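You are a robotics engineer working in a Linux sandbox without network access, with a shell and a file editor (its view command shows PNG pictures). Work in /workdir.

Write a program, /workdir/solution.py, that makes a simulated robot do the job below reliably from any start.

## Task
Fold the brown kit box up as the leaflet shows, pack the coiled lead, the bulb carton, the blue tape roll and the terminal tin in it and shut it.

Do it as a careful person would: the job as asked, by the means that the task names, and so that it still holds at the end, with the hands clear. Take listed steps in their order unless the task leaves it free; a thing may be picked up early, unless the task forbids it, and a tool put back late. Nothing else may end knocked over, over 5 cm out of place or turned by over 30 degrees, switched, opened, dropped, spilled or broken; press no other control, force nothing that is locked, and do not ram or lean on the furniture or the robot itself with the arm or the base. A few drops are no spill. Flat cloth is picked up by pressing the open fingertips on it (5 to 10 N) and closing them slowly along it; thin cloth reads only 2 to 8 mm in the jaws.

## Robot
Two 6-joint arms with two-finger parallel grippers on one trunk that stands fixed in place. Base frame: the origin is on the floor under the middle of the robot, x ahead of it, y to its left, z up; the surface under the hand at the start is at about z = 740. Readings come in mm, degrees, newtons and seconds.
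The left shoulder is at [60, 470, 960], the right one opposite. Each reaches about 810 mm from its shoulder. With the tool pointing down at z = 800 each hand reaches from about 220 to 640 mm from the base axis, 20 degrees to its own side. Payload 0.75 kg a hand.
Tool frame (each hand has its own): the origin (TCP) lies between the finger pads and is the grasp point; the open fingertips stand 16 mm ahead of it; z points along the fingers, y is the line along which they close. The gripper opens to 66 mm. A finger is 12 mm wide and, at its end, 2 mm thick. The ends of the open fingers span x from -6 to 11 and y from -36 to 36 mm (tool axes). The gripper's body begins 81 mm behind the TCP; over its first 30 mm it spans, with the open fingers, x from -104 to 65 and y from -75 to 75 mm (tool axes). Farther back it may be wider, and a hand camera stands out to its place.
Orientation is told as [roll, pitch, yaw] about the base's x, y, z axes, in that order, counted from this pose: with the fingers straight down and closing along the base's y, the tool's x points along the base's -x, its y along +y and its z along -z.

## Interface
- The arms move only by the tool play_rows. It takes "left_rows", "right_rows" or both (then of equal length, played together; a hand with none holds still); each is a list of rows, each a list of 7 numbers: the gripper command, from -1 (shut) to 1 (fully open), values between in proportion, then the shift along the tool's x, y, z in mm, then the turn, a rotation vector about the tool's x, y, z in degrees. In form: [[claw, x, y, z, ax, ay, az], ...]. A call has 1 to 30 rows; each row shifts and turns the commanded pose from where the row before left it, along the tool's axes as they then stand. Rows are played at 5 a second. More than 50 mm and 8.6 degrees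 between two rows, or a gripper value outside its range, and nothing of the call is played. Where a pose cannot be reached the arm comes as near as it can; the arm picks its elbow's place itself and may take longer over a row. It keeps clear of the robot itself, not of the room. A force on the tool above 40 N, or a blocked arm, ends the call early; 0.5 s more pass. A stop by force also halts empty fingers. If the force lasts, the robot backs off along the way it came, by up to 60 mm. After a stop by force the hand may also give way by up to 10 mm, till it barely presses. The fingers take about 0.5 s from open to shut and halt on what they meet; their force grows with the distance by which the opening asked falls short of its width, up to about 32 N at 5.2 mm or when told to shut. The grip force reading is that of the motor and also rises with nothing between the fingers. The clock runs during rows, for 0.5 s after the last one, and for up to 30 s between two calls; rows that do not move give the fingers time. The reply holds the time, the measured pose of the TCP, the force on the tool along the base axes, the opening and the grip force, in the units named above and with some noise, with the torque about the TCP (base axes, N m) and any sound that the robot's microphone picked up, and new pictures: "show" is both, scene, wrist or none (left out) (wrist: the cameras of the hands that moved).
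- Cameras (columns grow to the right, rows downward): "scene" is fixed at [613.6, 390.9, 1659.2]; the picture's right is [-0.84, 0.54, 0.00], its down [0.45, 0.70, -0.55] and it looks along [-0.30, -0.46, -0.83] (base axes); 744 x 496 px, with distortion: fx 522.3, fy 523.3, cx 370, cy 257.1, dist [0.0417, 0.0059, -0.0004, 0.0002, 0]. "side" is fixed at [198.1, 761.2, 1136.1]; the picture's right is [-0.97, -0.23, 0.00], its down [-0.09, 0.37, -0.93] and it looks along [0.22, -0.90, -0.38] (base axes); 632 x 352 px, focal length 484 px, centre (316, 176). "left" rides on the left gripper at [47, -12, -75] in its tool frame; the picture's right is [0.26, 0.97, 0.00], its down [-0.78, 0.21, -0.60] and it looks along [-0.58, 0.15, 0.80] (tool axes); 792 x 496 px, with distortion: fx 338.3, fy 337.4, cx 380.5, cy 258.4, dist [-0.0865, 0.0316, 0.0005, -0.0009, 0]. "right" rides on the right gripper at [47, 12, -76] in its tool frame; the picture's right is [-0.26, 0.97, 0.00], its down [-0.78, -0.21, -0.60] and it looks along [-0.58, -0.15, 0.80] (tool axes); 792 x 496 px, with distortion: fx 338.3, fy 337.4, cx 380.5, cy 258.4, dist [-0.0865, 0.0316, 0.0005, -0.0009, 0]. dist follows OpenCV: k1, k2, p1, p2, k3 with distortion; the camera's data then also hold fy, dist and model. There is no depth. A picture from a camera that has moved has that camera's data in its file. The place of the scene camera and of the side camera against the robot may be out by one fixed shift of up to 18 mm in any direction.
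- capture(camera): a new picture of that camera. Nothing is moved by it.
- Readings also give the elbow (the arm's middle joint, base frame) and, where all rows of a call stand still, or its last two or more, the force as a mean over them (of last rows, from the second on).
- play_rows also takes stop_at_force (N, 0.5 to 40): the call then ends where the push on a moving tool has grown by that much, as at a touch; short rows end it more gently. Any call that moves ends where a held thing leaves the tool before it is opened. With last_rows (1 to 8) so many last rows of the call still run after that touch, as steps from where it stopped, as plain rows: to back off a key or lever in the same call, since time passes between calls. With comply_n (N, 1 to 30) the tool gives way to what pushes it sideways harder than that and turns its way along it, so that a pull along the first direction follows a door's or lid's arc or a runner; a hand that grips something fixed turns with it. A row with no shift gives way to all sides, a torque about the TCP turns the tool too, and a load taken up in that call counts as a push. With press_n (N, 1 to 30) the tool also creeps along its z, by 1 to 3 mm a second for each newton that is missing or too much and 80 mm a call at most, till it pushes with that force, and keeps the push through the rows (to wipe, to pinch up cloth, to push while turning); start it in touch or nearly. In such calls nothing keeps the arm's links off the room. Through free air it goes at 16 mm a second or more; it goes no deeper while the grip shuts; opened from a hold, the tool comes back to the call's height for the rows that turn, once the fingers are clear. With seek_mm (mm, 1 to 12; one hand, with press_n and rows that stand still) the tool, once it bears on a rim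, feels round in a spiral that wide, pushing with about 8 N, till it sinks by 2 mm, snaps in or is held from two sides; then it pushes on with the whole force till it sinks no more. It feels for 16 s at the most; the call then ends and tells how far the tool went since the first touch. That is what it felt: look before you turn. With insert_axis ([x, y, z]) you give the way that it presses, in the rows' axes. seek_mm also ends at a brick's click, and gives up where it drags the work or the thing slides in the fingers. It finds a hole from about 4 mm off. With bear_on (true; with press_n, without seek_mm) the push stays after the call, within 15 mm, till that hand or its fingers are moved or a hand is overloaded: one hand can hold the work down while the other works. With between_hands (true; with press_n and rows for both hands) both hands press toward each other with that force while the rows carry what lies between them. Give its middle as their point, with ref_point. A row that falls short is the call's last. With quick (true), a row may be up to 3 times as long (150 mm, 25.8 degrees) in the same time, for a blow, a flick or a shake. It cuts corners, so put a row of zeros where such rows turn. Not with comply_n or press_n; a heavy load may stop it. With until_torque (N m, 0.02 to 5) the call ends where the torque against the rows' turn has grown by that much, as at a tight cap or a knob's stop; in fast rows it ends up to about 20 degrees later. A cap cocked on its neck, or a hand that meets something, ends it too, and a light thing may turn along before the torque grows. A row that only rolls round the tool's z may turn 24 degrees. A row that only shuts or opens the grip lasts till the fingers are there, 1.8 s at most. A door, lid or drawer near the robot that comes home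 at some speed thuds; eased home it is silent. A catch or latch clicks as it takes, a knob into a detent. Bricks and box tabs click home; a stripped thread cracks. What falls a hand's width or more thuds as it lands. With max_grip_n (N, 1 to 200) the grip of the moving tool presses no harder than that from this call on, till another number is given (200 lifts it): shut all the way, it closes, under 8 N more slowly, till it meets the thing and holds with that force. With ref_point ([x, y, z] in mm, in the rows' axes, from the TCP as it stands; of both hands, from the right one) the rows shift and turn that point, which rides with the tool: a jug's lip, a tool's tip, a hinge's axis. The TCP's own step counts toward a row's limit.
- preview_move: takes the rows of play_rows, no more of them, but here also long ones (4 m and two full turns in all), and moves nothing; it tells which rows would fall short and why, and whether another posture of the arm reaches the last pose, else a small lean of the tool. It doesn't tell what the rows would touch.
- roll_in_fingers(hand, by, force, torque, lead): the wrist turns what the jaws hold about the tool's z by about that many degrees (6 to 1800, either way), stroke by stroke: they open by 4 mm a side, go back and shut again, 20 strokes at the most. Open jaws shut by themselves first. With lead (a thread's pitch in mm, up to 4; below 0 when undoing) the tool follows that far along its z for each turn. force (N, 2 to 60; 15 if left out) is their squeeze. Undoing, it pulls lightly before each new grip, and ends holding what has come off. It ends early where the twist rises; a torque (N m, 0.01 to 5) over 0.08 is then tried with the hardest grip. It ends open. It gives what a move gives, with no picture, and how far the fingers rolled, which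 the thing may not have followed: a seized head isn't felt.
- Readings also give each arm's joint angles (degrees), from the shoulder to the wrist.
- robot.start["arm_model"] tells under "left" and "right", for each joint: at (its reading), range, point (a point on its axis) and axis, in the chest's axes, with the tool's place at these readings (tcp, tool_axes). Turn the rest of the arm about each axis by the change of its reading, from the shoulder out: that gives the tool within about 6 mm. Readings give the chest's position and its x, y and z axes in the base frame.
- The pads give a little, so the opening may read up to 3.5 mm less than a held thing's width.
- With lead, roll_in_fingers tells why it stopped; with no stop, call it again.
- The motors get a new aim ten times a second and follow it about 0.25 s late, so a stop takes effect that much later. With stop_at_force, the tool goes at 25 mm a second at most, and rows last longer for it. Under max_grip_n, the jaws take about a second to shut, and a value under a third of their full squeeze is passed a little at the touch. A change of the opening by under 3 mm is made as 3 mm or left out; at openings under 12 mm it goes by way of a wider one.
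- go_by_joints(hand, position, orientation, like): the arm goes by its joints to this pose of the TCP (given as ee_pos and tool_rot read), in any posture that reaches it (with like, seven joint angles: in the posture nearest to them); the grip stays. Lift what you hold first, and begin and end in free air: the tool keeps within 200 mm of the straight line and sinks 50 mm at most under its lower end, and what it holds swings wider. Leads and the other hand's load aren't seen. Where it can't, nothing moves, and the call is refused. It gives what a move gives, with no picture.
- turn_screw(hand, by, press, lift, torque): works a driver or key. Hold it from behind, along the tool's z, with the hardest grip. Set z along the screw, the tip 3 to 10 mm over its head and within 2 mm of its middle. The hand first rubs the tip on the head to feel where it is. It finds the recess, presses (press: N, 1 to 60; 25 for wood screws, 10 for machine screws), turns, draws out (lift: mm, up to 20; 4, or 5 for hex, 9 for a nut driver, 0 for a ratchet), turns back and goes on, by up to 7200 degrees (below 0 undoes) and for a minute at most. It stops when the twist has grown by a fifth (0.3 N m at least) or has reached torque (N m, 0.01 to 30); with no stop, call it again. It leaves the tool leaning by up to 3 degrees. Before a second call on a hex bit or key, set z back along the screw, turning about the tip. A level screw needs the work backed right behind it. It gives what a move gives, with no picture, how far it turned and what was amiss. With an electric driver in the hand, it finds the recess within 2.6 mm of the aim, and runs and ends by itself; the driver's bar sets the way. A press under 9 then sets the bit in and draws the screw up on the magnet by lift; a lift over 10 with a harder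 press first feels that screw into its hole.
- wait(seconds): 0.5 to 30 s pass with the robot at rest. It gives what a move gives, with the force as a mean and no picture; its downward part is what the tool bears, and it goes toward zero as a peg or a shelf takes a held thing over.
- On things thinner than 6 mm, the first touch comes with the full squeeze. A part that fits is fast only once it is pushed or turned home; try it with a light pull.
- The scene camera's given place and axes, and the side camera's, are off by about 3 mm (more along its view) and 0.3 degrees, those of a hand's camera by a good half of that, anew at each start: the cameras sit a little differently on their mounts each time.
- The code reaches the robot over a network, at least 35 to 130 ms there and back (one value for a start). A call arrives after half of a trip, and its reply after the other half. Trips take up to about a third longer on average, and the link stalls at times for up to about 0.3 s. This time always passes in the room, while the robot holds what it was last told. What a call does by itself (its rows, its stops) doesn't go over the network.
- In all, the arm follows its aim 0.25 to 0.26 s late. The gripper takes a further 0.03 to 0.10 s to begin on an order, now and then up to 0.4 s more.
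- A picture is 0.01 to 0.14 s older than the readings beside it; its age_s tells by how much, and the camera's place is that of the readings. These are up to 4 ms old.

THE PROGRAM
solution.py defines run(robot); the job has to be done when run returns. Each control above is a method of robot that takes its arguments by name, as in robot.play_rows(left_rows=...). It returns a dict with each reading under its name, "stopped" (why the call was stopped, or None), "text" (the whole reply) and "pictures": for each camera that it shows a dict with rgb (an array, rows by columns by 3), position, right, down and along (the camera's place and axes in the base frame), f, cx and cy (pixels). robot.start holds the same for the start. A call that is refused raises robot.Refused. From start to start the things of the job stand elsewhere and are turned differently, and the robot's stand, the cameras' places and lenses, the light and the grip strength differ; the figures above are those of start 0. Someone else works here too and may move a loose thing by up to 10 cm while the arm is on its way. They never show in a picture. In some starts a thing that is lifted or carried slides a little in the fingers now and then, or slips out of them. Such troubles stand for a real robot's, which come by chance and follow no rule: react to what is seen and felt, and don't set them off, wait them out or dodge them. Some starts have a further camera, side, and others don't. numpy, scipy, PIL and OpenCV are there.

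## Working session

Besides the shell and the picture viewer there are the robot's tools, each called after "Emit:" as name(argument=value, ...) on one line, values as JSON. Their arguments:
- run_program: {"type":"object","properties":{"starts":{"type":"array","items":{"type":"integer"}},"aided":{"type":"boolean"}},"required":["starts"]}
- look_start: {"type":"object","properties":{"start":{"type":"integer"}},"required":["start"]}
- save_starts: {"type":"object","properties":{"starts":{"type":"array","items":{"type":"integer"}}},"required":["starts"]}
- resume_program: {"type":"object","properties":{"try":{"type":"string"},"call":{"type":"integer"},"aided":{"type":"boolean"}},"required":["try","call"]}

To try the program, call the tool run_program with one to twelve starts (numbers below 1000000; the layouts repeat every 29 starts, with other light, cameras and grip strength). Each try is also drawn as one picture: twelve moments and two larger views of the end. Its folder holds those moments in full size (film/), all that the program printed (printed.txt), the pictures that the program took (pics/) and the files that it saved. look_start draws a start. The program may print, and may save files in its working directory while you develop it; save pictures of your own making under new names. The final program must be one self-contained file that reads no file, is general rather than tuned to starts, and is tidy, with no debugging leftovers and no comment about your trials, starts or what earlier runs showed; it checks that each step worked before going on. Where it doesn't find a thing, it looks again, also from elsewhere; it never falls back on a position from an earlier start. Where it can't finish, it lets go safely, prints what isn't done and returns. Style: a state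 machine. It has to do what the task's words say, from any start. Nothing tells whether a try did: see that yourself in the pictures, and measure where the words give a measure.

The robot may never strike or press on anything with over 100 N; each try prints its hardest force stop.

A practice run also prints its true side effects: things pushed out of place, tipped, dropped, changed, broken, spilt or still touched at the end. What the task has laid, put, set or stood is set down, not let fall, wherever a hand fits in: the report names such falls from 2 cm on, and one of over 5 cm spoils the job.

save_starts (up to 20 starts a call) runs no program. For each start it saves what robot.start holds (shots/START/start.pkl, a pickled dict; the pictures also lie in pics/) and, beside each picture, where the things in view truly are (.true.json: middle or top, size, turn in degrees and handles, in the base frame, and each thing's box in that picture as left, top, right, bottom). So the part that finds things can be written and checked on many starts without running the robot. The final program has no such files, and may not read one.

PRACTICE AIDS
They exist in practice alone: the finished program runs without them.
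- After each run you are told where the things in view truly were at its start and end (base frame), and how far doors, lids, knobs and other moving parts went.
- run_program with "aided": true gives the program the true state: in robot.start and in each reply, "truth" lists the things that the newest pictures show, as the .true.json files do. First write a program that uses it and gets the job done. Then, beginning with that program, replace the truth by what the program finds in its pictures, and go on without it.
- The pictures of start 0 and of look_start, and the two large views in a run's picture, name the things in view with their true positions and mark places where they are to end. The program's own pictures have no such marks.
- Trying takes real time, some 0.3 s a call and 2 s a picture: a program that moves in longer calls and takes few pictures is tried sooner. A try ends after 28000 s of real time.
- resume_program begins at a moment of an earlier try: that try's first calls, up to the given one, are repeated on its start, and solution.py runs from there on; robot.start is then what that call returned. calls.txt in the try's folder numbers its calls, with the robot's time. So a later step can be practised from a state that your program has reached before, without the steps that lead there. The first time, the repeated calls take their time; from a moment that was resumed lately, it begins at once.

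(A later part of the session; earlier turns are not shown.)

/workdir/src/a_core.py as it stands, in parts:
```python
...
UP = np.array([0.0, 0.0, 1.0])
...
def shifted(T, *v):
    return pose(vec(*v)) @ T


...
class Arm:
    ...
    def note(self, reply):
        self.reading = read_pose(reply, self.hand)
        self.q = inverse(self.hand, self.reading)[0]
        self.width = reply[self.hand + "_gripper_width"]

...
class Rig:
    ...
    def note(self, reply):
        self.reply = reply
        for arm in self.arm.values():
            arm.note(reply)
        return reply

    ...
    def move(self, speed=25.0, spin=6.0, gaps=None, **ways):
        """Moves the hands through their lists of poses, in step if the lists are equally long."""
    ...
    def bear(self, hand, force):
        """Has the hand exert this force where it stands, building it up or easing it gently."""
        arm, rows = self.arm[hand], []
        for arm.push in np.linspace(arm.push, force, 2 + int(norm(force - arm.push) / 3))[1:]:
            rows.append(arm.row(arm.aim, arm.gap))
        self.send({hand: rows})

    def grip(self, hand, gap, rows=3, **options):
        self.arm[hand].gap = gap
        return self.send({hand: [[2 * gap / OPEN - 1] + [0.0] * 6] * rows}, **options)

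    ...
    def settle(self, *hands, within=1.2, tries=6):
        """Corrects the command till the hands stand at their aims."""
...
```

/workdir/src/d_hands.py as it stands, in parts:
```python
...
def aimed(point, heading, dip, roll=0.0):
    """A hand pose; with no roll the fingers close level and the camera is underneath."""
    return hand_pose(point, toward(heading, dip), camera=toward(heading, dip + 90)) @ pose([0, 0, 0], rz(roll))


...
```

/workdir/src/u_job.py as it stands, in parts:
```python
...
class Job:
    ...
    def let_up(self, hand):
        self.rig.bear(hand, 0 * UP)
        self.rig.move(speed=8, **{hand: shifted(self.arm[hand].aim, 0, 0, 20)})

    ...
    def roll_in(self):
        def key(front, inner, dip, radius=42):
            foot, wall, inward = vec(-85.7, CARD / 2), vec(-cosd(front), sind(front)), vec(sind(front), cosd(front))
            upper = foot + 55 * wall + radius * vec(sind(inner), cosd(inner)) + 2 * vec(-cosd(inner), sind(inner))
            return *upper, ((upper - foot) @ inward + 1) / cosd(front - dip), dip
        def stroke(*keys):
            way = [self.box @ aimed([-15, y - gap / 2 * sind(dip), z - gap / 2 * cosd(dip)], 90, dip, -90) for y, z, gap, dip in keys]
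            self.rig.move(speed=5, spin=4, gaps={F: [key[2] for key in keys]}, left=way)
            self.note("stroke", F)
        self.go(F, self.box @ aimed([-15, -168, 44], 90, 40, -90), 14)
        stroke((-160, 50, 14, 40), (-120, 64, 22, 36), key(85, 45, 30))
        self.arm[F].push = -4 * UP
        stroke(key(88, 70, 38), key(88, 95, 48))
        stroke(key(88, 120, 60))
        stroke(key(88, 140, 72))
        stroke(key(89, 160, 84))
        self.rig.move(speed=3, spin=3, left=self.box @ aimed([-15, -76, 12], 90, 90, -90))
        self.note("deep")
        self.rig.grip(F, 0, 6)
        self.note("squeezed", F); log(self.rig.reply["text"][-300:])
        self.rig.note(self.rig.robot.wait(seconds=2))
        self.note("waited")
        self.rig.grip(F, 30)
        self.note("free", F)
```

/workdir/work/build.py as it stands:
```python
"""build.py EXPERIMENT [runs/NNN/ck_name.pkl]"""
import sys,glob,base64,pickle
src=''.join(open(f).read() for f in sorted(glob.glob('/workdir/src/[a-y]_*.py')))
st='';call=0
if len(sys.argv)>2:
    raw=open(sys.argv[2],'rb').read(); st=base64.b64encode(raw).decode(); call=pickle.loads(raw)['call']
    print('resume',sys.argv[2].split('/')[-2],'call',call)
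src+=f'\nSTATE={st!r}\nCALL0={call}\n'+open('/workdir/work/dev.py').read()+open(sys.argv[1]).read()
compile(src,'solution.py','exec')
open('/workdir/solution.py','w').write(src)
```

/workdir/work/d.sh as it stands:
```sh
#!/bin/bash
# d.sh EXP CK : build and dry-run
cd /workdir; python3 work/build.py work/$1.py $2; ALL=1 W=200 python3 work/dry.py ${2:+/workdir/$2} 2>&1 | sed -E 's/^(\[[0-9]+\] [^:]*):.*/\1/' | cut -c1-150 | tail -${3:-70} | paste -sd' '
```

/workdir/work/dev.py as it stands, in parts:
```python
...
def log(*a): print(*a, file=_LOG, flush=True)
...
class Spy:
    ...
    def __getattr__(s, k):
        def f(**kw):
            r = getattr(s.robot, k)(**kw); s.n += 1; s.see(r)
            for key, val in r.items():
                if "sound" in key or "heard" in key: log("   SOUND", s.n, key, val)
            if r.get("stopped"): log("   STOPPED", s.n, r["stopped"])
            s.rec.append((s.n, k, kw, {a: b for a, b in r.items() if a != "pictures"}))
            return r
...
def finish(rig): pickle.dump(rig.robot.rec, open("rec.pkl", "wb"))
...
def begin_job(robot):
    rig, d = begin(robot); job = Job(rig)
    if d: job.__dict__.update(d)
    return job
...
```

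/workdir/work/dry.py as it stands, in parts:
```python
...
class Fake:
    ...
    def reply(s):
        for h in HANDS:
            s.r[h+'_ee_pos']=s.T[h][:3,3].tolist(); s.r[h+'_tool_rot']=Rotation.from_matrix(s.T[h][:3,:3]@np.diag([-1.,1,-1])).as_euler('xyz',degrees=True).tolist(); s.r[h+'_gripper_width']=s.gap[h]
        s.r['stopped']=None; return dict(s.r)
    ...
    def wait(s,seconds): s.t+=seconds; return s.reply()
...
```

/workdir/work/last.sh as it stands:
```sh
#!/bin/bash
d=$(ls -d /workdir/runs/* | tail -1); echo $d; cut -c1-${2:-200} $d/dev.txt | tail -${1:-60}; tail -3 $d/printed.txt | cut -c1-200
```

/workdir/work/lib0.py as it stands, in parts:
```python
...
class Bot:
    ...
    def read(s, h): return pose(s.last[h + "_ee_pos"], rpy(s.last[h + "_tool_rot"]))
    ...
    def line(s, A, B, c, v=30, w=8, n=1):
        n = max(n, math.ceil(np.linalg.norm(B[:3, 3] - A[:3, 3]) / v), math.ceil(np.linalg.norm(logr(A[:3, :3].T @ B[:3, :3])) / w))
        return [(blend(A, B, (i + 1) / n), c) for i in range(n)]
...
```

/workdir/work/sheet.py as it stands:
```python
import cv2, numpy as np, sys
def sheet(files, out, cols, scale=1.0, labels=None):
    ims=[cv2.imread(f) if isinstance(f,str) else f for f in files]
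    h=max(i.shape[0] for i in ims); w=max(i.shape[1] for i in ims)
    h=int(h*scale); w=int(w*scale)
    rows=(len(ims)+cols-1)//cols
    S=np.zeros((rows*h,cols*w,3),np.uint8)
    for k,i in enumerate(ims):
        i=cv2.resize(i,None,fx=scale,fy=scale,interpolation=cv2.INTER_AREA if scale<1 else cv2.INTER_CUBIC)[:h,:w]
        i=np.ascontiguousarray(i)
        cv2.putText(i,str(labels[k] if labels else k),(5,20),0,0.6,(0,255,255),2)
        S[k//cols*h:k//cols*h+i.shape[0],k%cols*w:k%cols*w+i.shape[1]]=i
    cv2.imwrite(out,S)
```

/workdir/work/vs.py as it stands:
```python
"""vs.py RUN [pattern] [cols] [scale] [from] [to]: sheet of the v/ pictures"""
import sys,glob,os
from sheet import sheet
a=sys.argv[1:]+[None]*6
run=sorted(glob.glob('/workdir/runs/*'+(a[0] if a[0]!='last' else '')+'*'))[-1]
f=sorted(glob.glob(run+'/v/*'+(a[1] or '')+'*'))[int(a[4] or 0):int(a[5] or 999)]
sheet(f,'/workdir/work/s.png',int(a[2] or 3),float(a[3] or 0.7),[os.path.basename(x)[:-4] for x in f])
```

Emit:
resume_program(try="035_start5", call=258, aided=true)

```text
start 5: the program ran to its end; ended at 516 s after 18 calls; force stops 0; side effects: kit box is still touched; kit box inner is still touched; picture: runs/036_start5/film.png
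truly, at the start (base frame, mm): brown kit box middle [413.0, 9.0, 741.0], turned 179.0 degrees; coiled lead middle [277.0, 240.0, 750.0], turned 178.0 degrees; brown kit box inside top [413.0, 8.0, 742.0], turned 179.0 degrees; bulb carton middle [526.0, 295.0, 754.0], turned -119.0 degrees; blue tape roll middle [604.0, 184.0, 749.0], turned 116.0 degrees; terminal tin middle [328.0, -432.0, 750.0], turned 172.0 degrees; brown kit box right back ear middle [299.0, -101.0, 741.0], turned to 0.0 degrees (shut 90.0, open 0.0); brown kit box back wall middle [411.0, -103.0, 741.0], turned to -0.0 degrees (shut 90.0, open 0.0); brown kit box inner wall middle [416.0, 179.0, 741.0], turned to -0.0 degrees (shut 90.0, open 0.0); brown kit box right side middle [300.0, 11.0, 741.0], turned to -0.0 degrees (shut 90.0, open 0.0); brown kit box right lid wing middle [306.0, -212.0, 741.0], turned to 0.0 degrees (shut 90.0, open 0.0); brown kit box wall top middle [415.0, 150.0, 741.0], turned to -0.0 degrees (shut 90.0, open 0.0); brown kit box lid middle [409.0, -210.0, 741.0], turned to 0.0 degrees (shut 90.0, open 0.0); brown kit box front wall middle [415.0, 121.0, 741.0], turned to -0.0 degrees (shut 90.0, open 0.0); brown kit box left front ear middle [527.0, 119.0, 741.0], turned to -0.0 degrees (shut 90.0, open 0.0); brown kit box left back ear middle [524.0, -104.0, 741.0], turned to 0.0 degrees (shut 90.0, open 0.0)
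truly, at the end (base frame, mm): brown kit box middle [390.0, -2.0, 741.0], turned 179.0 degrees; coiled lead middle [277.0, 240.0, 750.0], turned 178.0 degrees; brown kit box inside top [390.0, -4.0, 742.0], turned 179.0 degrees; bulb carton middle [526.0, 298.0, 754.0], turned -118.0 degrees; blue tape roll middle [604.0, 184.0, 749.0], turned 116.0 degrees; terminal tin middle [328.0, -432.0, 750.0], turned 172.0 degrees; brown kit box inner wall middle [391.0, 67.0, 771.0], turned to 63.4 degrees (shut 90.0, open 0.0); brown kit box front wall middle [392.0, 84.0, 768.0], turned to 88.7 degrees (shut 90.0, open 0.0); brown kit box wall top middle [392.0, 82.0, 794.0], turned to 91.0 degrees (shut 90.0, open 0.0); brown kit box left back ear middle [446.0, -91.0, 767.0], turned to 79.6 degrees (shut 90.0, open 0.0); brown kit box back wall middle [387.0, -114.0, 741.0], turned to 0.1 degrees (shut 90.0, open 0.0); brown kit box right front ear middle [335.0, 82.0, 767.0], turned to 89.6 degrees (shut 90.0, open 0.0); brown kit box right back ear middle [330.0, -88.0, 767.0], turned to 79.9 degrees (shut 90.0, open 0.0); brown kit box left side middle [476.0, -4.0, 768.0], turned to 90.0 degrees (shut 90.0, open 0.0); brown kit box right side middle [303.0, 0.0, 768.0], turned to 90.0 degrees (shut 90.0, open 0.0); brown kit box lid middle [385.0, -222.0, 741.0], turned to -0.1 degrees (shut 90.0, open 0.0)
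truly, parts that move: brown kit box right back ear turns from 90 (shut) to 0 (open) degrees: 0 at the start, -33 to 139.9 on the way, 79.9 at the end; brown kit box back wall turns from 90 (shut) to 0 (open) degrees: -0 at the start, -0.8 to 0.5 on the way, 0.1 at the end; brown kit box inner wall turns from 90 (shut) to 0 (open) degrees: -0 at the start, -3.7 to 69.7 on the way, 63.4 at the end; brown kit box right side turns from 90 (shut) to 0 (open) degrees: -0 at the start, -0 to 93.2 on the way, 90 at the end; brown kit box right lid wing turns from 90 (shut) to 0 (open) degrees: 0 at the start, 0 to 0.1 on the way, 0.1 at the end; brown kit box wall top turns from 90 (shut) to 0 (open) degrees: -0 at the start, -0 to 99.1 on the way, 91 at the end; brown kit box lid turns from 90 (shut) to 0 (open) degrees: 0 at the start, -0.2 to 0 on the way, -0.1 at the end; brown kit box front wall turns from 90 (shut) to 0 (open) degrees: -0 at the start, -0.1 to 90.2 on the way, 88.7 at the end
```

```bash
cd /workdir; work/last.sh 40 | cut -c1-150; cd work; python3 vs.py last "" 4 0.45
```

```text
/workdir/runs/036_start5
[262] stroke: box [389.0, -1.0, 741.0] 179.0 tilt 0 | LS=84 RS=84 LFE=89 RFE=89 LBE=80 RBE=80 FW=84 WT=44 IW=3
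       L at [-20.3 -78.6  63.1] miss [-5.3 -2.5  0.5] w 55.5 R at [-2.  23.6  3.6] miss [-2.  -2.4  2.1] w 0.0
[264] stroke: box [389.0, -1.0, 741.0] 179.0 tilt 0 | LS=88 RS=88 LFE=90 RFE=90 LBE=80 RBE=80 FW=86 WT=85 IW=11
       L at [-19.  -68.9  35.3] miss [-4.  -2.4 -0. ] w 55.5 R at [-2.  23.6  3.6] miss [-2.  -2.4  2.1] w 0.0
[266] stroke: box [389.0, -2.0, 741.0] 179.0 tilt 0 | LS=90 RS=90 LFE=90 RFE=90 LBE=80 RBE=80 FW=90 WT=99 IW=20
       L at [-20.1 -71.5  26.5] miss [-5.1 -2.8  0.7] w 44.2 R at [-2.1 23.7  3.6] miss [-2.1 -2.3  2.1] w 0.0
[268] stroke: box [389.0, -2.0, 741.0] 179.0 tilt 0 | LS=90 RS=90 LFE=90 RFE=90 LBE=80 RBE=80 FW=90 WT=99 IW=48
       L at [-16.6 -75.3  18.6] miss [-1.6 -2.1 -1.6] w 30.5 R at [-2.1 23.8  3.6] miss [-2.1 -2.2  2.1] w 0.0
[270] stroke: box [389.0, -2.0, 741.0] 179.0 tilt 0 | LS=90 RS=90 LFE=90 RFE=90 LBE=80 RBE=80 FW=90 WT=98 IW=62
       L at [-16.6 -78.5  17.3] miss [-1.6  0.2  1.2] w 19.2 R at [-2.2 24.   3.5] miss [-2.2 -2.   2. ] w 0.0
[271] deep: box [389.0, -2.0, 741.0] 179.0 tilt 0 | LS=90 RS=90 LFE=90 RFE=90 LBE=80 RBE=80 FW=90 WT=98 IW=63
       L at [-16.8 -78.3  16.2] miss [-1.8 -2.3  4.2] w 20.0 R at [-2.3 24.   3.5] miss [-2.3 -2.   2. ] w 0.0
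[273] squeezed: box [390.0, -2.0, 741.0] 179.0 tilt 0 | LS=90 RS=90 LFE=90 RFE=90 LBE=80 RBE=80 FW=90 WT=95 IW=67
       L at [-17.  -78.4  16.2] miss [-2.  -2.4  4.2] w 19.2 R at [-2.4 24.3  3.5] miss [-2.4 -1.7  2. ] w 0.0
ight_finger_force: 21.4
right_joint angles: [47.0, 43.4, 0.0, 87.6, 27.3, 32.8, 123.1]
right_elbow: [229.9, -287.1, 1137.1]
left joints allow a turn about the tool's z of: [220.0, -120.0]
chest position: [-0.5, 0.3, 960.1]
chest axes: [[1.0, 0.0, 0.0005], [0.0, 1.0, -0.0001], [-0.0005, 0.0001, 1.0]]
[274] waited: box [390.0, -2.0, 741.0] 179.0 tilt 0 | LS=90 RS=90 LFE=90 RFE=90 LBE=80 RBE=80 FW=90 WT=92 IW=70
       L at [-17.2 -78.3  16.2] miss [-2.2 -2.3  4.2] w 19.0 R at [-2.5 24.5  3.5] miss [-2.5 -1.5  2. ] w 0.0
[276] free: box [390.0, -2.0, 741.0] 179.0 tilt 0 | LS=90 RS=90 LFE=90 RFE=90 LBE=80 RBE=80 FW=89 WT=91 IW=63
       L at [-16.9 -77.5  16.2] miss [-1.9 -1.5  4.2] w 30.0 R at [-2.4 24.4  3.6] miss [-2.4 -1.6  2.1] w 0.0
CHECKPOINT rolled 276
```

```bash
cd /workdir; python3 - <<'E'
import pickle,glob,numpy as np
for run,lo in [('035',266),('036',266),('031',266),('029',255)]:
    rec=pickle.load(open(glob.glob(f'runs/{run}_*/rec.pkl')[0],'rb'))
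    for n,k,kw,r in rec:
        t={x['name']:x for x in r.get('truth',[])}
        try: v=[t['brown kit box '+a]['now'] for a in ('front wall','wall top','inner wall')]
        except KeyError: continue
        if n<lo or n>290: continue
        a=np.radians(np.cumsum(v)); L=np.array([52.6,5.7,52])
        print(run,n,k[:4],r.get('time_s'),v,'sum %.1f'%sum(v),'tip y %.1f z %.2f'%(-85.7-L@np.cos(a),0.75+L@np.sin(a)),r.get('left_gripper_width'),r.get('left_finger_force'))
E
python3 - <<'E'
import cv2
im=cv2.imread('/workdir/work/template.png'); print(im.shape)
E
```

```text
035 266 capt None [90.6, 85.4, 19.9] sum 195.9 tip y -29.5 z 39.50 None None
035 267 play 504.1 [90.5, 100.2, 30.9] sum 221.6 tip y -40.8 z 17.77 24.2 2.7
035 268 capt None [90.5, 100.2, 30.9] sum 221.6 tip y -40.8 z 17.77 None None
035 269 play 505.5 [90.4, 99.7, 59.2] sum 249.3 tip y -61.3 z 3.71 15.0 8.0
035 270 capt None [90.4, 99.7, 59.2] sum 249.3 tip y -61.3 z 3.71 None None
035 271 play 507.3 [90.5, 99.7, 59.2] sum 249.4 tip y -61.3 z 3.66 16.5 12.0
035 272 play 509.3 [90.5, 99.0, 60.1] sum 249.6 tip y -61.5 z 3.67 16.0 27.0
035 273 capt None [90.5, 99.0, 60.2] sum 249.7 tip y -61.6 z 3.64 None None
035 274 wait 512.1 [90.4, 98.6, 60.8] sum 249.8 tip y -61.7 z 3.66 15.8 27.2
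035 275 play 514.4 [88.6, 94.8, 52.0] sum 235.4 tip y -51.8 z 10.19 30.0 0.1
035 276 capt None [88.6, 94.8, 52.0] sum 235.4 tip y -51.8 z 10.19 None None
036 266 capt None [90.1, 99.1, 19.6] sum 208.8 tip y -34.4 z 27.39 None None
036 267 play 506.1 [90.2, 98.6, 47.8] sum 236.6 tip y -51.3 z 9.07 30.5 0.7
036 268 capt None [90.2, 98.6, 47.7] sum 236.5 tip y -51.2 z 9.12 None None
036 269 play 508.0 [89.5, 98.2, 62.4] sum 250.1 tip y -62.8 z 3.69 19.2 13.0
036 270 capt None [89.5, 98.3, 62.4] sum 250.2 tip y -62.9 z 3.65 None None
036 271 play 509.2 [89.5, 98.1, 62.6] sum 250.2 tip y -62.9 z 3.67 20.0 14.6
036 272 play 511.0 [89.7, 94.9, 66.7] sum 251.3 tip y -63.6 z 3.64 19.2 25.1
036 273 capt None [89.7, 94.8, 66.8] sum 251.3 tip y -63.6 z 3.65 None None
036 274 wait 513.8 [90.0, 92.5, 69.7] sum 252.2 tip y -64.1 z 3.59 19.0 24.3
036 275 play 515.8 [88.7, 91.0, 63.4] sum 243.1 tip y -57.7 z 6.99 30.0 0.5
036 276 capt None [88.7, 91.0, 63.4] sum 243.1 tip y -57.7 z 6.99 None None
031 267 play 501.2 [90.5, 57.8, 121.7] sum 270.0 tip y -80.4 z 4.34 6.5 22.0
031 268 play 507.9 [90.5, 57.7, 121.8] sum 270.0 tip y -80.4 z 4.35 6.5 22.6
031 269 play 511.3 [90.5, 57.7, 121.8] sum 270.0 tip y -80.4 z 4.35 6.5 22.4
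031 270 play 513.3 [89.7, 50.9, 116.4] sum 257.0 tip y -69.9 z 6.30 13.0 1.7
031 271 play 515.5 [90.5, 53.9, 122.8] sum 267.2 tip y -78.1 z 4.73 8.0 5.2
031 272 play 516.8 [90.5, 54.5, 122.6] sum 267.6 tip y -78.4 z 4.66 8.0 4.7
031 273 play 517.6 [90.5, 54.8, 122.5] sum 267.8 tip y -78.6 z 4.63 8.0 4.4
031 274 wait 519.2 [90.5, 55.1, 122.3] sum 267.9 tip y -78.6 z 4.60 8.0 3.9
031 275 play 520.4 [90.5, 56.2, 121.8] sum 268.5 tip y -79.1 z 4.50 7.8 4.3
031 276 wait 522.1 [90.4, 57.6, 121.2] sum 269.2 tip y -79.8 z 4.37 7.5 3.8
031 277 play 523.3 [90.5, 58.0, 121.5] sum 270.0 tip y -80.4 z 4.33 6.5 20.2
031 278 wait 524.9 [90.5, 58.2, 121.4] sum 270.1 tip y -80.5 z 4.31 6.5 20.3
031 279 play 526.3 [90.5, 58.3, 121.2] sum 270.0 tip y -80.4 z 4.30 6.8 19.7
031 280 wait 528.0 [90.5, 58.6, 121.0] sum 270.1 tip y -80.4 z 4.28 6.8 20.6
031 281 play 529.0 [90.4, 58.9, 120.7] sum 270.0 tip y -80.4 z 4.26 6.8 20.4
031 282 wait 530.6 [90.4, 59.5, 120.1] sum 270.0 tip y -80.4 z 4.21 6.8 20.4
031 283 play 532.4 [90.4, 60.3, 119.3] sum 270.0 tip y -80.4 z 4.14 6.8 20.2
031 284 capt None [90.4, 60.4, 119.3] sum 270.1 tip y -80.4 z 4.13 None None
031 285 play 535.2 [90.3, 60.5, 119.1] sum 269.9 tip y -80.4 z 4.13 6.8 20.4
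031 286 play 536.4 [90.4, 60.4, 119.3] sum 270.1 tip y -80.4 z 4.13 6.8 20.1
031 287 play 538.0 [90.4, 60.3, 119.4] sum 270.1 tip y -80.5 z 4.14 6.8 20.8
031 288 play 538.9 [90.4, 60.2, 119.5] sum 270.1 tip y -80.5 z 4.15 6.8 20.6
031 289 play 543.7 [90.4, 59.9, 119.7] sum 270.0 tip y -80.4 z 4.17 6.8 20.4
031 290 play 545.3 [88.1, 46.4, 103.8] sum 238.3 tip y -56.1 z 13.14 29.8 0.0
029 255 play 487.4 [89.7, 26.5, 117.7] sum 233.9 tip y -52.8 z 16.45 19.8 24.5
029 256 capt None [89.7, 27.3, 117.8] sum 234.8 tip y -53.4 z 15.94 None None
029 257 play 489.1 [89.7, 38.4, 118.6] sum 246.7 tip y -61.9 z 10.08 15.5 10.1
029 258 play 491.1 [90.5, 55.4, 123.7] sum 269.6 tip y -80.2 z 4.54 6.5 20.9
029 259 capt None [90.5, 55.6, 123.6] sum 269.7 tip y -80.2 z 4.53 None None
029 260 capt None [90.5, 55.9, 123.4] sum 269.8 tip y -80.3 z 4.50 None None
029 261 play 493.7 [88.6, 41.9, 109.1] sum 239.6 tip y -57.0 z 12.82 29.8 0.7
029 262 play 495.1 [51.5, 27.4, 71.2] sum 150.1 tip y -74.5 z 73.43 29.5 0.1
029 263 capt None [51.5, 27.4, 71.2] sum 150.1 tip y -74.5 z 73.43 None None
029 264 capt None [51.5, 27.4, 71.2] sum 150.1 tip y -74.5 z 73.43 None None
(900, 1710, 3)
```

View /workdir/work/template.png

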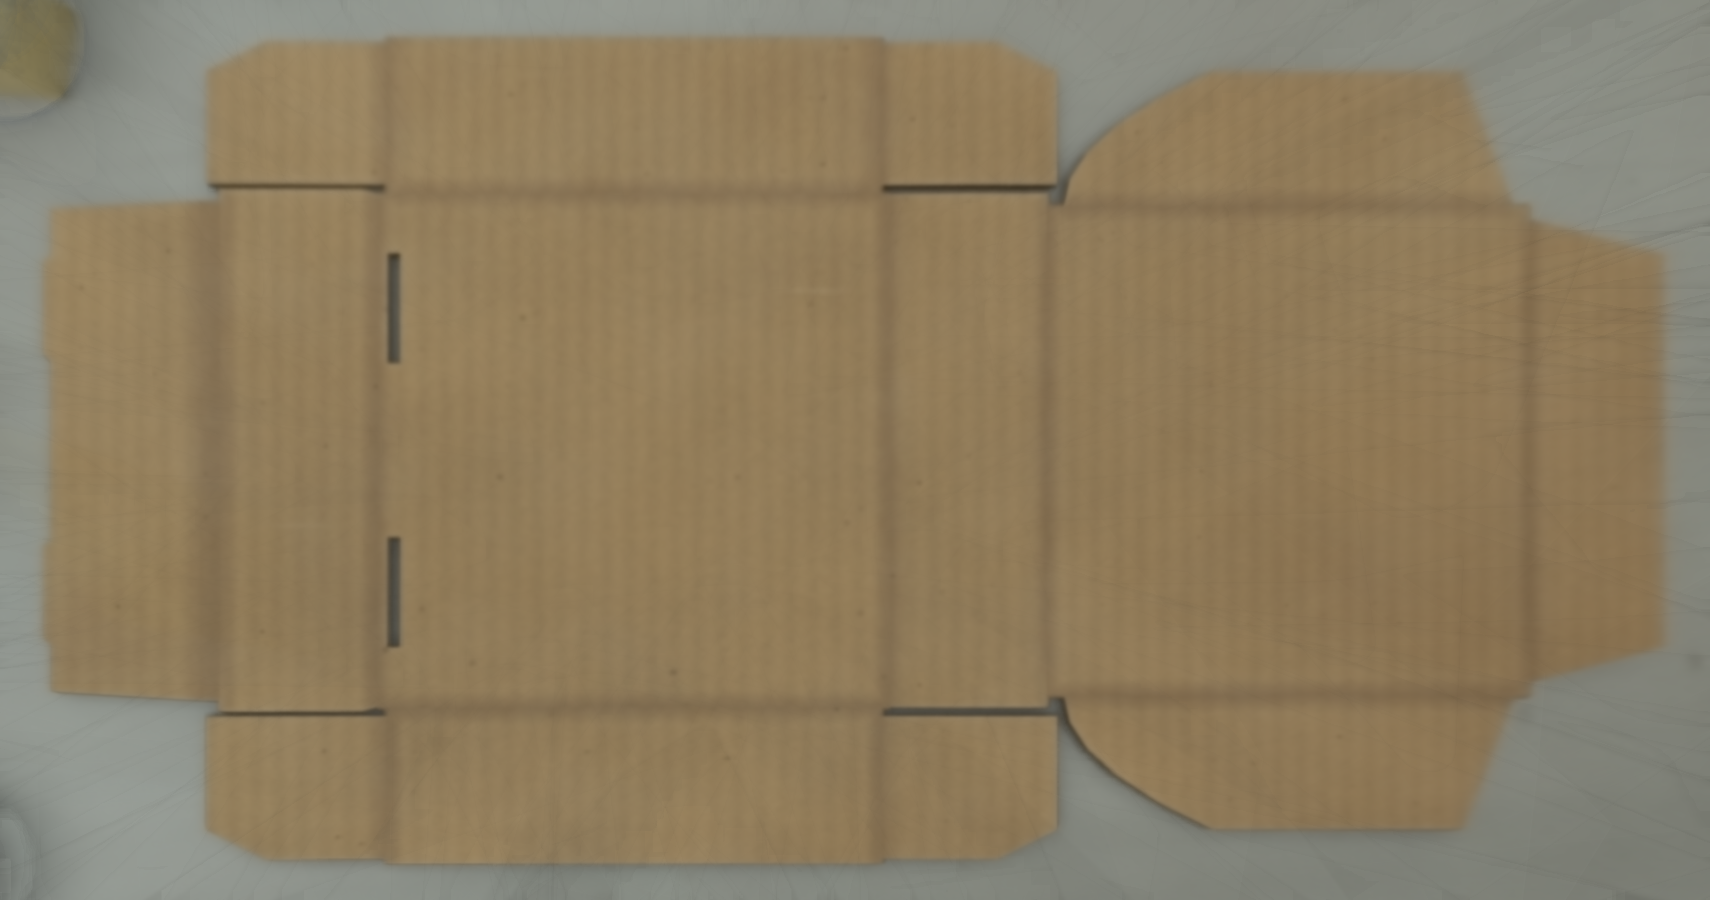

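```bash
cd /workdir; python3 - <<'E'
s=open('src/u_job.py').read()
i=s.index('''        self.rig.move(speed=3, spin=3, left=self.box @ aimed([-15, -76, 12]''')
s=s[:i]+'''        self.rig.move(speed=3, spin=3, left=self.box @ aimed([-15, -76, 11], 90, 93, -90))
        self.note("deep")
        self.rig.grip(F, 0, 6)
        self.note("squeezed"); log(self.rig.reply["left_finger_force"])
        self.arm[F].push = 0 * UP
        for k in range(5):
            for dip in (80, 96):
                self.rig.move(spin=3, left=self.box @ aimed([-15, -83 + self.arm[F].width / 2 - 3, 14], 90, dip, -90))
                self.note(f"rock {dip}"); log(self.rig.reply["left_finger_force"])
            if self.arm[F].width < 9: break
        self.rig.grip(F, 30)
        self.note("free", F)
'''
open('src/u_job.py','w').write(s)
s=open('work/dev.py').read()
s=s.replace('''            if r.get("stopped"): log''','''            for line in r.get("text", "").split("\\n"):
                if "click" in line or "sound" in line or "thud" in line: log("   SOUND", s.n, line)
            if r.get("stopped"): log''')
open('work/dev.py','w').write(s)
E
work/d.sh e18 runs/035_start5/ck_front.pkl
```

```text
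resume 035_start5 call 258
[262] stroke [264] stroke [266] stroke [268] stroke [270] stroke    DRY {'l.rail~other.cam': 6.6} [271] deep    DRY {'l.rail~other.cam': 6.6} [272] squeezed 0.0 [273] rock 80 0.0    DRY {'l.rail~other.cam': 4.6} [274] rock 96 0.0    DRY {'l.rail~other.cam': 4.6} [276] free CHECKPOINT rolled 276 
```

Emit:
resume_program(try="035_start5", call=258, aided=true)

```text
start 5: the program ran to its end; ended at 516 s after 18 calls; force stops 0; side effects: kit box is still touched; picture: runs/037_start5/film.png
truly, at the start (base frame, mm): brown kit box middle [413.0, 9.0, 741.0], turned 179.0 degrees; coiled lead middle [277.0, 240.0, 750.0], turned 178.0 degrees; brown kit box inside top [413.0, 8.0, 742.0], turned 179.0 degrees; bulb carton middle [526.0, 295.0, 754.0], turned -119.0 degrees; blue tape roll middle [604.0, 184.0, 749.0], turned 116.0 degrees; terminal tin middle [328.0, -432.0, 750.0], turned 172.0 degrees; brown kit box right back ear middle [299.0, -101.0, 741.0], turned to 0.0 degrees (shut 90.0, open 0.0); brown kit box back wall middle [411.0, -103.0, 741.0], turned to -0.0 degrees (shut 90.0, open 0.0); brown kit box inner wall middle [416.0, 179.0, 741.0], turned to -0.0 degrees (shut 90.0, open 0.0); brown kit box right side middle [300.0, 11.0, 741.0], turned to -0.0 degrees (shut 90.0, open 0.0); brown kit box right lid wing middle [306.0, -212.0, 741.0], turned to 0.0 degrees (shut 90.0, open 0.0); brown kit box wall top middle [415.0, 150.0, 741.0], turned to -0.0 degrees (shut 90.0, open 0.0); brown kit box lid middle [409.0, -210.0, 741.0], turned to 0.0 degrees (shut 90.0, open 0.0); brown kit box front wall middle [415.0, 121.0, 741.0], turned to -0.0 degrees (shut 90.0, open 0.0); brown kit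 box left front ear middle [527.0, 119.0, 741.0], turned to -0.0 degrees (shut 90.0, open 0.0); brown kit box left back ear middle [524.0, -104.0, 741.0], turned to 0.0 degrees (shut 90.0, open 0.0)
truly, at the end (base frame, mm): brown kit box middle [391.0, -3.0, 741.0], turned 178.0 degrees; coiled lead middle [277.0, 240.0, 750.0], turned 178.0 degrees; brown kit box inside top [391.0, -4.0, 742.0], turned 178.0 degrees; bulb carton middle [526.0, 298.0, 754.0], turned -118.0 degrees; blue tape roll middle [604.0, 184.0, 749.0], turned 116.0 degrees; terminal tin middle [328.0, -432.0, 750.0], turned 172.0 degrees; brown kit box inner wall middle [393.0, 77.0, 769.0], turned to 97.3 degrees (shut 90.0, open 0.0); brown kit box front wall middle [393.0, 83.0, 768.0], turned to 89.5 degrees (shut 90.0, open 0.0); brown kit box wall top middle [393.0, 80.0, 794.0], turned to 81.8 degrees (shut 90.0, open 0.0); brown kit box left back ear middle [446.0, -93.0, 767.0], turned to 79.6 degrees (shut 90.0, open 0.0); brown kit box back wall middle [387.0, -115.0, 741.0], turned to 0.1 degrees (shut 90.0, open 0.0); brown kit box right back ear middle [330.0, -89.0, 767.0], turned to 79.9 degrees (shut 90.0, open 0.0); brown kit box right front ear middle [336.0, 82.0, 767.0], turned to 89.6 degrees (shut 90.0, open 0.0); brown kit box left side middle [477.0, -6.0, 768.0], turned to 90.1 degrees (shut 90.0, open 0.0); brown kit box right side middle [305.0, 0.0, 768.0], turned to 90.0 degrees (shut 90.0, open 0.0); brown kit box lid middle [384.0, -222.0, 741.0], turned to -0.1 degrees (shut 90.0, open 0.0)
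truly, parts that move: brown kit box right back ear turns from 90 (shut) to 0 (open) degrees: 0 at the start, 0 to 79.9 on the way, 79.9 at the end; brown kit box back wall turns from 90 (shut) to 0 (open) degrees: -0 at the start, -0 to 0.1 on the way, 0.1 at the end; brown kit box inner wall turns from 90 (shut) to 0 (open) degrees: -0 at the start, -0 to 107.8 on the way, 97.3 at the end; brown kit box right side turns from 90 (shut) to 0 (open) degrees: -0 at the start, -0 to 90 on the way, 90 at the end; brown kit box right lid wing turns from 90 (shut) to 0 (open) degrees: 0 at the start, 0 to 0 on the way, 0 at the end; brown kit box wall top turns from 90 (shut) to 0 (open) degrees: -0 at the start, -0 to 100 on the way, 81.8 at the end; brown kit box lid turns from 90 (shut) to 0 (open) degrees: 0 at the start, -0.1 to 0 on the way, -0.1 at the end; brown kit box front wall turns from 90 (shut) to 0 (open) degrees: -0 at the start, -0 to 90.5 on the way, 89.5 at the end
```

```bash
cd /workdir; work/last.sh 42 | cut -c1-130; cd work; python3 vs.py last "" 4 0.45
```

```text
/workdir/runs/037_start5
[262] stroke: box [389.0, -1.0, 741.0] 179.0 tilt 0 | LS=84 RS=84 LFE=89? RFE=89 LBE=80 RBE=80 FW=84 WT=45 IW=3
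       L at [-20.1 -78.8  63. ] miss [-5.1 -2.7  0.4] w 55.5 R at [-2.  23.6  3.6] miss [-2.  -2.4  2.1] w 0.0
[264] stroke: box [389.0, -1.0, 741.0] 179.0 tilt 0 | LS=88 RS=88 LFE=89? RFE=92 LBE=80 RBE=80 FW=87 WT=84 IW=11
       L at [-18.9 -69.1  35.4] miss [-3.9 -2.7  0.1] w 54.8 R at [-2.  23.6  3.6] miss [-2.  -2.4  2.1] w 0.0
[266] stroke: box [389.0, -2.0, 741.0] 179.0 tilt 0 | LS=90 RS=90 LFE=89? RFE=90 LBE=80 RBE=80 FW=90 WT=100 IW=20
       L at [-19.9 -71.   27.1] miss [-4.9 -2.3  1.3] w 40.8 R at [-2.  23.7  3.6] miss [-2.  -2.3  2.1] w 0.0
[268] stroke: box [389.0, -2.0, 741.0] 179.0 tilt 0 | LS=90 RS=90 LFE=89? RFE=90 LBE=80 RBE=80 FW=90 WT=100 IW=44
       L at [-18.1 -74.5  20.4] miss [-3.1 -1.3  0.1] w 30.0 R at [-1.9 23.7  3.6] miss [-1.9 -2.3  2.1] w 0.0
[270] stroke: box [389.0, -2.0, 741.0] 179.0 tilt 0 | LS=90 RS=90 LFE=89? RFE=90 LBE=80 RBE=80 FW=90 WT=99 IW=61
       L at [-17.8 -78.4  18.2] miss [-2.8  0.3  2.1] w 19.5 R at [-2.  23.8  3.5] miss [-2.  -2.2  2. ] w 0.0
[271] deep: box [389.0, -2.0, 741.0] 179.0 tilt 0 | LS=90 RS=90 LFE=89? RFE=90 LBE=80 RBE=80 FW=90 WT=98 IW=62
       L at [-17.9 -78.   16.9] miss [-2.9 -2.   5.9] w 20.8 R at [-2.2 23.9  3.5] miss [-2.2 -2.1  2. ] w 0.0
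[272] squeezed: box [389.0, -2.0, 741.0] 179.0 tilt 0 | LS=90 RS=90 LFE=89? RFE=90 LBE=80 RBE=80 FW=90 WT=95 IW=66
       L at [-18.2 -78.   16.8] miss [-3.2 -2.   5.8] w 20.0 R at [-2.2 24.   3.5] miss [-2.2 -2.   2. ] w 0.0
25.3
[273] rock 80: box [391.0, -3.0, 741.0] 178.0 tilt 0 | LS=90 RS=90 LFE=89? RFE=90 LBE=80 RBE=80 FW=90 WT=71 IW=108
       L at [-20.6 -82.2  18. ] miss [-5.6 -6.2  4. ] w 9.2 R at [-3.  25.   3.6] miss [-3.  -1.   2.1] w 0.0
27.0
[274] rock 96: box [391.0, -3.0, 741.0] 178.0 tilt 0 | LS=90 RS=90 LFE=89? RFE=90 LBE=80 RBE=80 FW=90 WT=82 IW=99
       L at [-20.6 -83.8  16.9] miss [-5.6 -2.4  2.9] w 7.5 R at [-3.  25.1  3.6] miss [-3.  -0.9  2.1] w 0.0
25.0
[276] free: box [391.0, -3.0, 741.0] 178.0 tilt 0 | LS=90 RS=90 LFE=89? RFE=90 LBE=80 RBE=80 FW=90 WT=82 IW=97
       L at [-20.5 -83.9  15.9] miss [-5.5 -2.5  1.9] w 29.5 R at [-2.9 25.   3.7] miss [-2.9 -1.   2.2] w 0.0
CHECKPOINT rolled 276
```

```bash
cd /workdir; python3 - <<'E'
import pickle,glob,numpy as np
rec=pickle.load(open('runs/037_start5/rec.pkl','rb'))
for n,k,kw,r in rec:
    if n in (273,274): print(n,list(r.keys())); print(r['text'])
E
ls runs/037_start5 runs/037_start5/film | head -40; cat runs/037_start5/printed.txt | head
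```

```text
273 ['stopped', 'text', 'time_s', 'left_ee_pos', 'left_tool_rot', 'left_contact_force', 'left_moment', 'left_gripper_width', 'left_finger_force', 'left_joint angles', 'left_elbow', 'right_ee_pos', 'right_tool_rot', 'right_contact_force', 'right_moment', 'right_gripper_width', 'right_finger_force', 'right_joint angles', 'right_elbow', "left joints allow a turn about the tool's z of", 'chest position', 'chest axes', 'truth']
time_s: 511.8
left_ee_pos: [414.7, 79.9, 774.3]
left_tool_rot: [-9.3, -1.4, -2.7]
left_contact_force: [5.8, -3.7, 1.3]
left_moment: [1.04, 0.65, -0.05]
left_gripper_width: 9.2
left_finger_force: 27.0
left_joint angles: [45.5, 43.8, 0.0, 79.4, 7.7, 49.8, 38.1]
left_elbow: [236.0, 291.0, 1135.0]
right_ee_pos: [391.9, -42.2, 757.5]
right_tool_rot: [-1.0, 23.7, -97.4]
right_contact_force: [-0.8, -1.1, 15.2]
right_moment: [0.06, -0.15, -0.04]
right_gripper_width: 0.0
right_finger_force: 20.9
right_joint angles: [46.9, 43.4, 0.0, 87.6, 27.3, 32.9, 123.1]
right_elbow: [229.9, -287.9, 1136.9]
left joints allow a turn about the tool's z of: [210.0, -130.0]
chest position: [-0.4, 0.2, 960.1]
chest axes: [[1.0, 0.0, 0.0003], [0.0, 1.0, 0.0], [-0.0003, 0.0, 1.0]]
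274 ['stopped', 'text', 'time_s', 'left_ee_pos', 'left_tool_rot', 'left_contact_force', 'left_moment', 'left_gripper_width', 'left_finger_force', 'left_joint angles', 'left_elbow', 'right_ee_pos', 'right_tool_rot', 'right_contact_force', 'right_moment', 'right_gripper_width', 'right_finger_force', 'right_joint angles', 'right_elbow', "left joints allow a turn about the tool's z of", 'chest position', 'chest axes', 'truth']
time_s: 513.6
left_ee_pos: [415.2, 77.0, 773.5]
left_tool_rot: [6.1, -1.1, -2.7]
left_contact_force: [-8.9, 11.8, 5.8]
left_moment: [-0.56, -0.17, -0.05]
left_gripper_width: 7.5
left_finger_force: 25.0
left_joint angles: [49.7, 51.4, 0.0, 64.0, -5.3, 68.5, 49.1]
left_elbow: [235.9, 263.0, 1101.0]
right_ee_pos: [391.9, -42.3, 757.5]
right_tool_rot: [-1.0, 23.7, -97.4]
right_contact_force: [0.0, 0.0, 13.4]
right_moment: [0.03, 0.01, 0.03]
right_gripper_width: 0.0
right_finger_force: 21.2
right_joint angles: [46.9, 43.4, 0.0, 87.6, 27.3, 32.9, 123.1]
right_elbow: [229.9, -287.9, 1136.9]
left joints allow a turn about the tool's z of: [220.0, -120.0]
chest position: [-0.4, 0.3, 960.1]
chest axes: [[1.0, 0.0, 0.0003], [0.0, 1.0, -0.0001], [-0.0003, 0.0001, 1.0]]
runs/037_start5:
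calls.txt
ck_rolled.pkl
dev.txt
film
film.png
pics
printed.txt
rec.pkl
solution.py
v

runs/037_start5/film:
00_490s.png
01_490s.png
02_490s.png
03_516s.png
04_516s.png
05_516s.png
06_516s.png
07_516s.png
08_516s.png
09_516s.png
10_516s.png
11_516s.png
```

View /workdir/runs/037_start5/film.png

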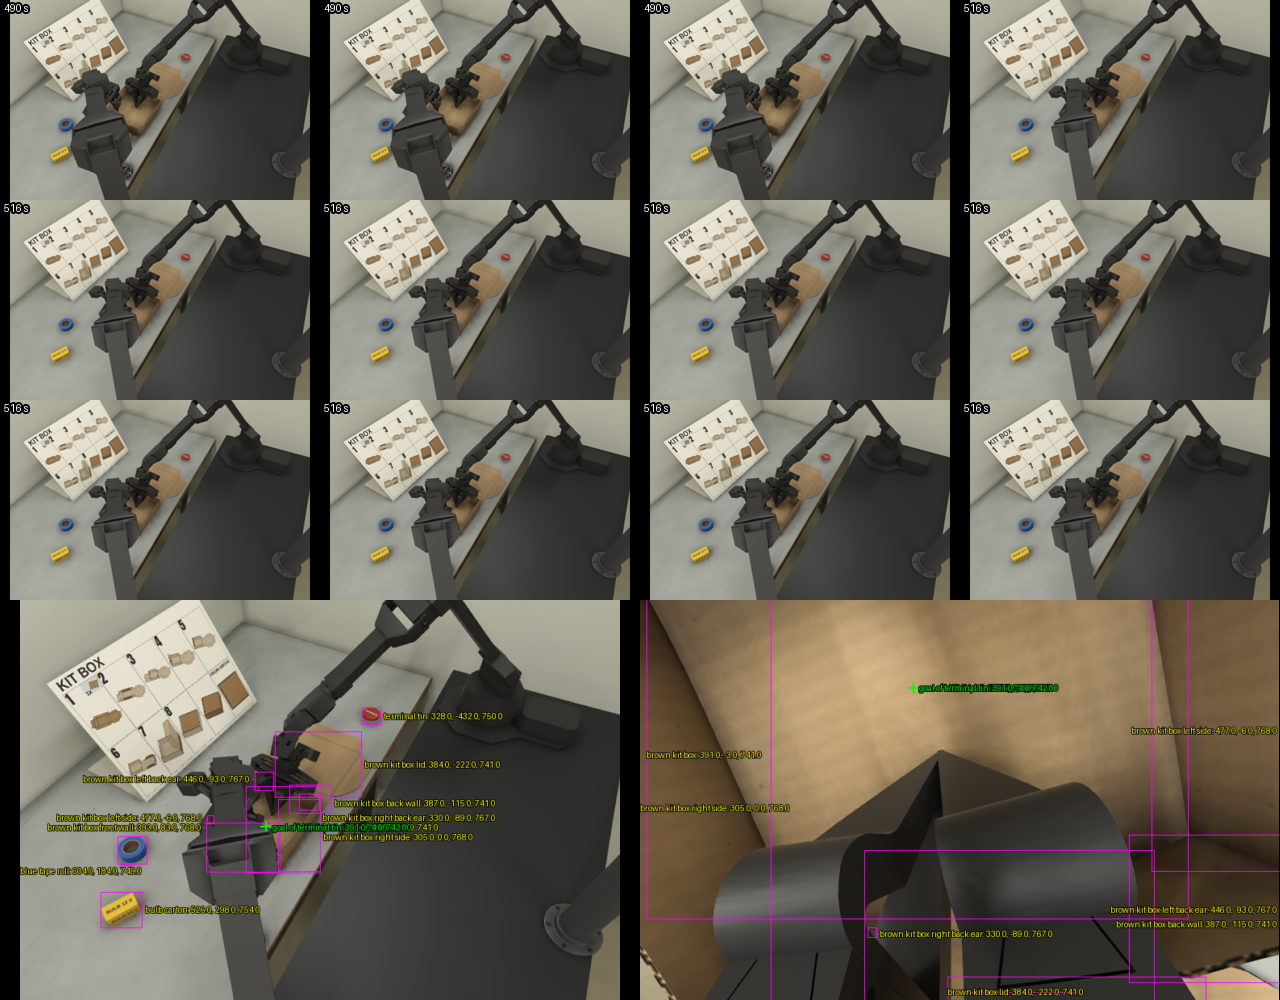

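```bash
cd /workdir; python3 - <<'E'
s=open('work/dev.py').read()
s=s.replace('''                if "click" in line or "sound" in line or "thud" in line: log("   SOUND", s.n, line)''','''                if line and not line.startswith(("time_s", "left", "right", "chest", "capture", "picture", "truth", "stopped")): log("   TEXT", s.n, line[:150])''')
s=s.replace('''            for key, val in r.items():
                if "sound" in key or "heard" in key: log("   SOUND", s.n, key, val)
''','')
open('work/dev.py','w').write(s)
E
cat > work/e17.py <<'E'
def run(robot):
    job = begin_job(robot); self = job; rig = job.rig
    try:
        self.look()
        rig.move(left=shifted(self.arm[F].aim, 0, 0, 65))
        T = self.box @ aimed([-15, -81.5, 55], 0, 90, -90)
        T = self.box @ aimed([-15, -81, 55], 90, 90, 0)
        rig.move(gaps={F: 0}, left=shifted(T, 0, 0, 8))
        rig.settle(F, within=0.8)
        rig.move(speed=3, left=T)
        for f in (4, 8, 12, 16, 20, 25):
            rig.bear(F, -UP * f)
            rig.note(rig.robot.wait(seconds=1))
            self.note(f"press {f}"); log(rig.reply["left_contact_force"])
        self.let_up(F)
        self.note("free", F)
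    except Trouble as e: log("TROUBLE", e)
    finish(job.rig)
E
work/d.sh e17 runs/037_start5/ck_rolled.pkl
```

```text
resume 037_start5 call 276
[276] look [287] press 4 [5.8, -7.1, -0.8] [289] press 8 [5.8, -7.1, -0.8]    DRY {'l.dummy~other.cam': 7.2} [291] press 12 [5.8, -7.1, -0.8]    DRY {'l.dummy~other.cam': 3.1} [293] press 16 [5.8, -7.1, -0.8]    DRY {'l.dummy~other.cam': -0.7} [295] press 20 [5.8, -7.1, -0.8]    DRY {'l.dummy~other.cam': -5.9} [297] press 25 [5.8, -7.1, -0.8]    DRY {'l.dummy~other.cam': -0.1} [300] free 
```

Emit:
resume_program(try="037_start5", call=276, aided=true)

```text
start 5: the program ran to its end; ended at 547 s after 24 calls; force stops 0; side effects: kit box is still touched; picture: runs/038_start5/film.png
truly, at the start (base frame, mm): brown kit box middle [413.0, 9.0, 741.0], turned 179.0 degrees; coiled lead middle [277.0, 240.0, 750.0], turned 178.0 degrees; brown kit box inside top [413.0, 8.0, 742.0], turned 179.0 degrees; bulb carton middle [526.0, 295.0, 754.0], turned -119.0 degrees; blue tape roll middle [604.0, 184.0, 749.0], turned 116.0 degrees; terminal tin middle [328.0, -432.0, 750.0], turned 172.0 degrees; brown kit box right back ear middle [299.0, -101.0, 741.0], turned to 0.0 degrees (shut 90.0, open 0.0); brown kit box back wall middle [411.0, -103.0, 741.0], turned to -0.0 degrees (shut 90.0, open 0.0); brown kit box inner wall middle [416.0, 179.0, 741.0], turned to -0.0 degrees (shut 90.0, open 0.0); brown kit box right side middle [300.0, 11.0, 741.0], turned to -0.0 degrees (shut 90.0, open 0.0); brown kit box right lid wing middle [306.0, -212.0, 741.0], turned to 0.0 degrees (shut 90.0, open 0.0); brown kit box wall top middle [415.0, 150.0, 741.0], turned to -0.0 degrees (shut 90.0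, open 0.0); brown kit box lid middle [409.0, -210.0, 741.0], turned to 0.0 degrees (shut 90.0, open 0.0); brown kit box front wall middle [415.0, 121.0, 741.0], turned to -0.0 degrees (shut 90.0, open 0.0); brown kit box left front ear middle [527.0, 119.0, 741.0], turned to -0.0 degrees (shut 90.0, open 0.0); brown kit box left back ear middle [524.0, -104.0, 741.0], turned to 0.0 degrees (shut 90.0, open 0.0)
truly, at the end (base frame, mm): brown kit box middle [391.0, -3.0, 741.0], turned 178.0 degrees; coiled lead middle [277.0, 240.0, 750.0], turned 178.0 degrees; brown kit box inside top [391.0, -4.0, 742.0], turned 178.0 degrees; bulb carton middle [526.0, 298.0, 754.0], turned -118.0 degrees; blue tape roll middle [604.0, 184.0, 749.0], turned 116.0 degrees; terminal tin middle [328.0, -432.0, 750.0], turned 172.0 degrees; brown kit box wall top middle [393.0, 80.0, 794.0], turned to 90.8 degrees (shut 90.0, open 0.0); brown kit box inner wall middle [393.0, 77.0, 768.0], turned to 88.5 degrees (shut 90.0, open 0.0); brown kit box front wall middle [393.0, 83.0, 768.0], turned to 89.5 degrees (shut 90.0, open 0.0); brown kit box left back ear middle [446.0, -92.0, 767.0], turned to 79.6 degrees (shut 90.0, open 0.0); brown kit box back wall middle [387.0, -115.0, 741.0], turned to 0.1 degrees (shut 90.0, open 0.0); brown kit box right back ear middle [330.0, -89.0, 767.0], turned to 79.8 degrees (shut 90.0, open 0.0); brown kit box left side middle [477.0, -6.0, 768.0], turned to 90.0 degrees (shut 90.0, open 0.0); brown kit box right side middle [304.0, 0.0, 768.0], turned to 90.0 degrees (shut 90.0, open 0.0); brown kit box right front ear middle [336.0, 82.0, 767.0], turned to 89.6 degrees (shut 90.0, open 0.0); brown kit box lid middle [384.0, -222.0, 741.0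], turned to -0.1 degrees (shut 90.0, open 0.0)
truly, parts that move: brown kit box right back ear turns from 90 (shut) to 0 (open) degrees: 0 at the start, 0 to 79.9 on the way, 79.8 at the end; brown kit box back wall turns from 90 (shut) to 0 (open) degrees: -0 at the start, -0 to 0.1 on the way, 0.1 at the end; brown kit box inner wall turns from 90 (shut) to 0 (open) degrees: -0 at the start, -0 to 107.8 on the way, 88.5 at the end; brown kit box right side turns from 90 (shut) to 0 (open) degrees: -0 at the start, -0 to 90 on the way, 90 at the end; brown kit box right lid wing turns from 90 (shut) to 0 (open) degrees: 0 at the start, 0 to 0 on the way, 0 at the end; brown kit box wall top turns from 90 (shut) to 0 (open) degrees: -0 at the start, -0 to 100 on the way, 90.8 at the end; brown kit box lid turns from 90 (shut) to 0 (open) degrees: 0 at the start, -0.1 to 0 on the way, -0.1 at the end; brown kit box front wall turns from 90 (shut) to 0 (open) degrees: -0 at the start, -0 to 90.5 on the way, 89.5 at the end
```

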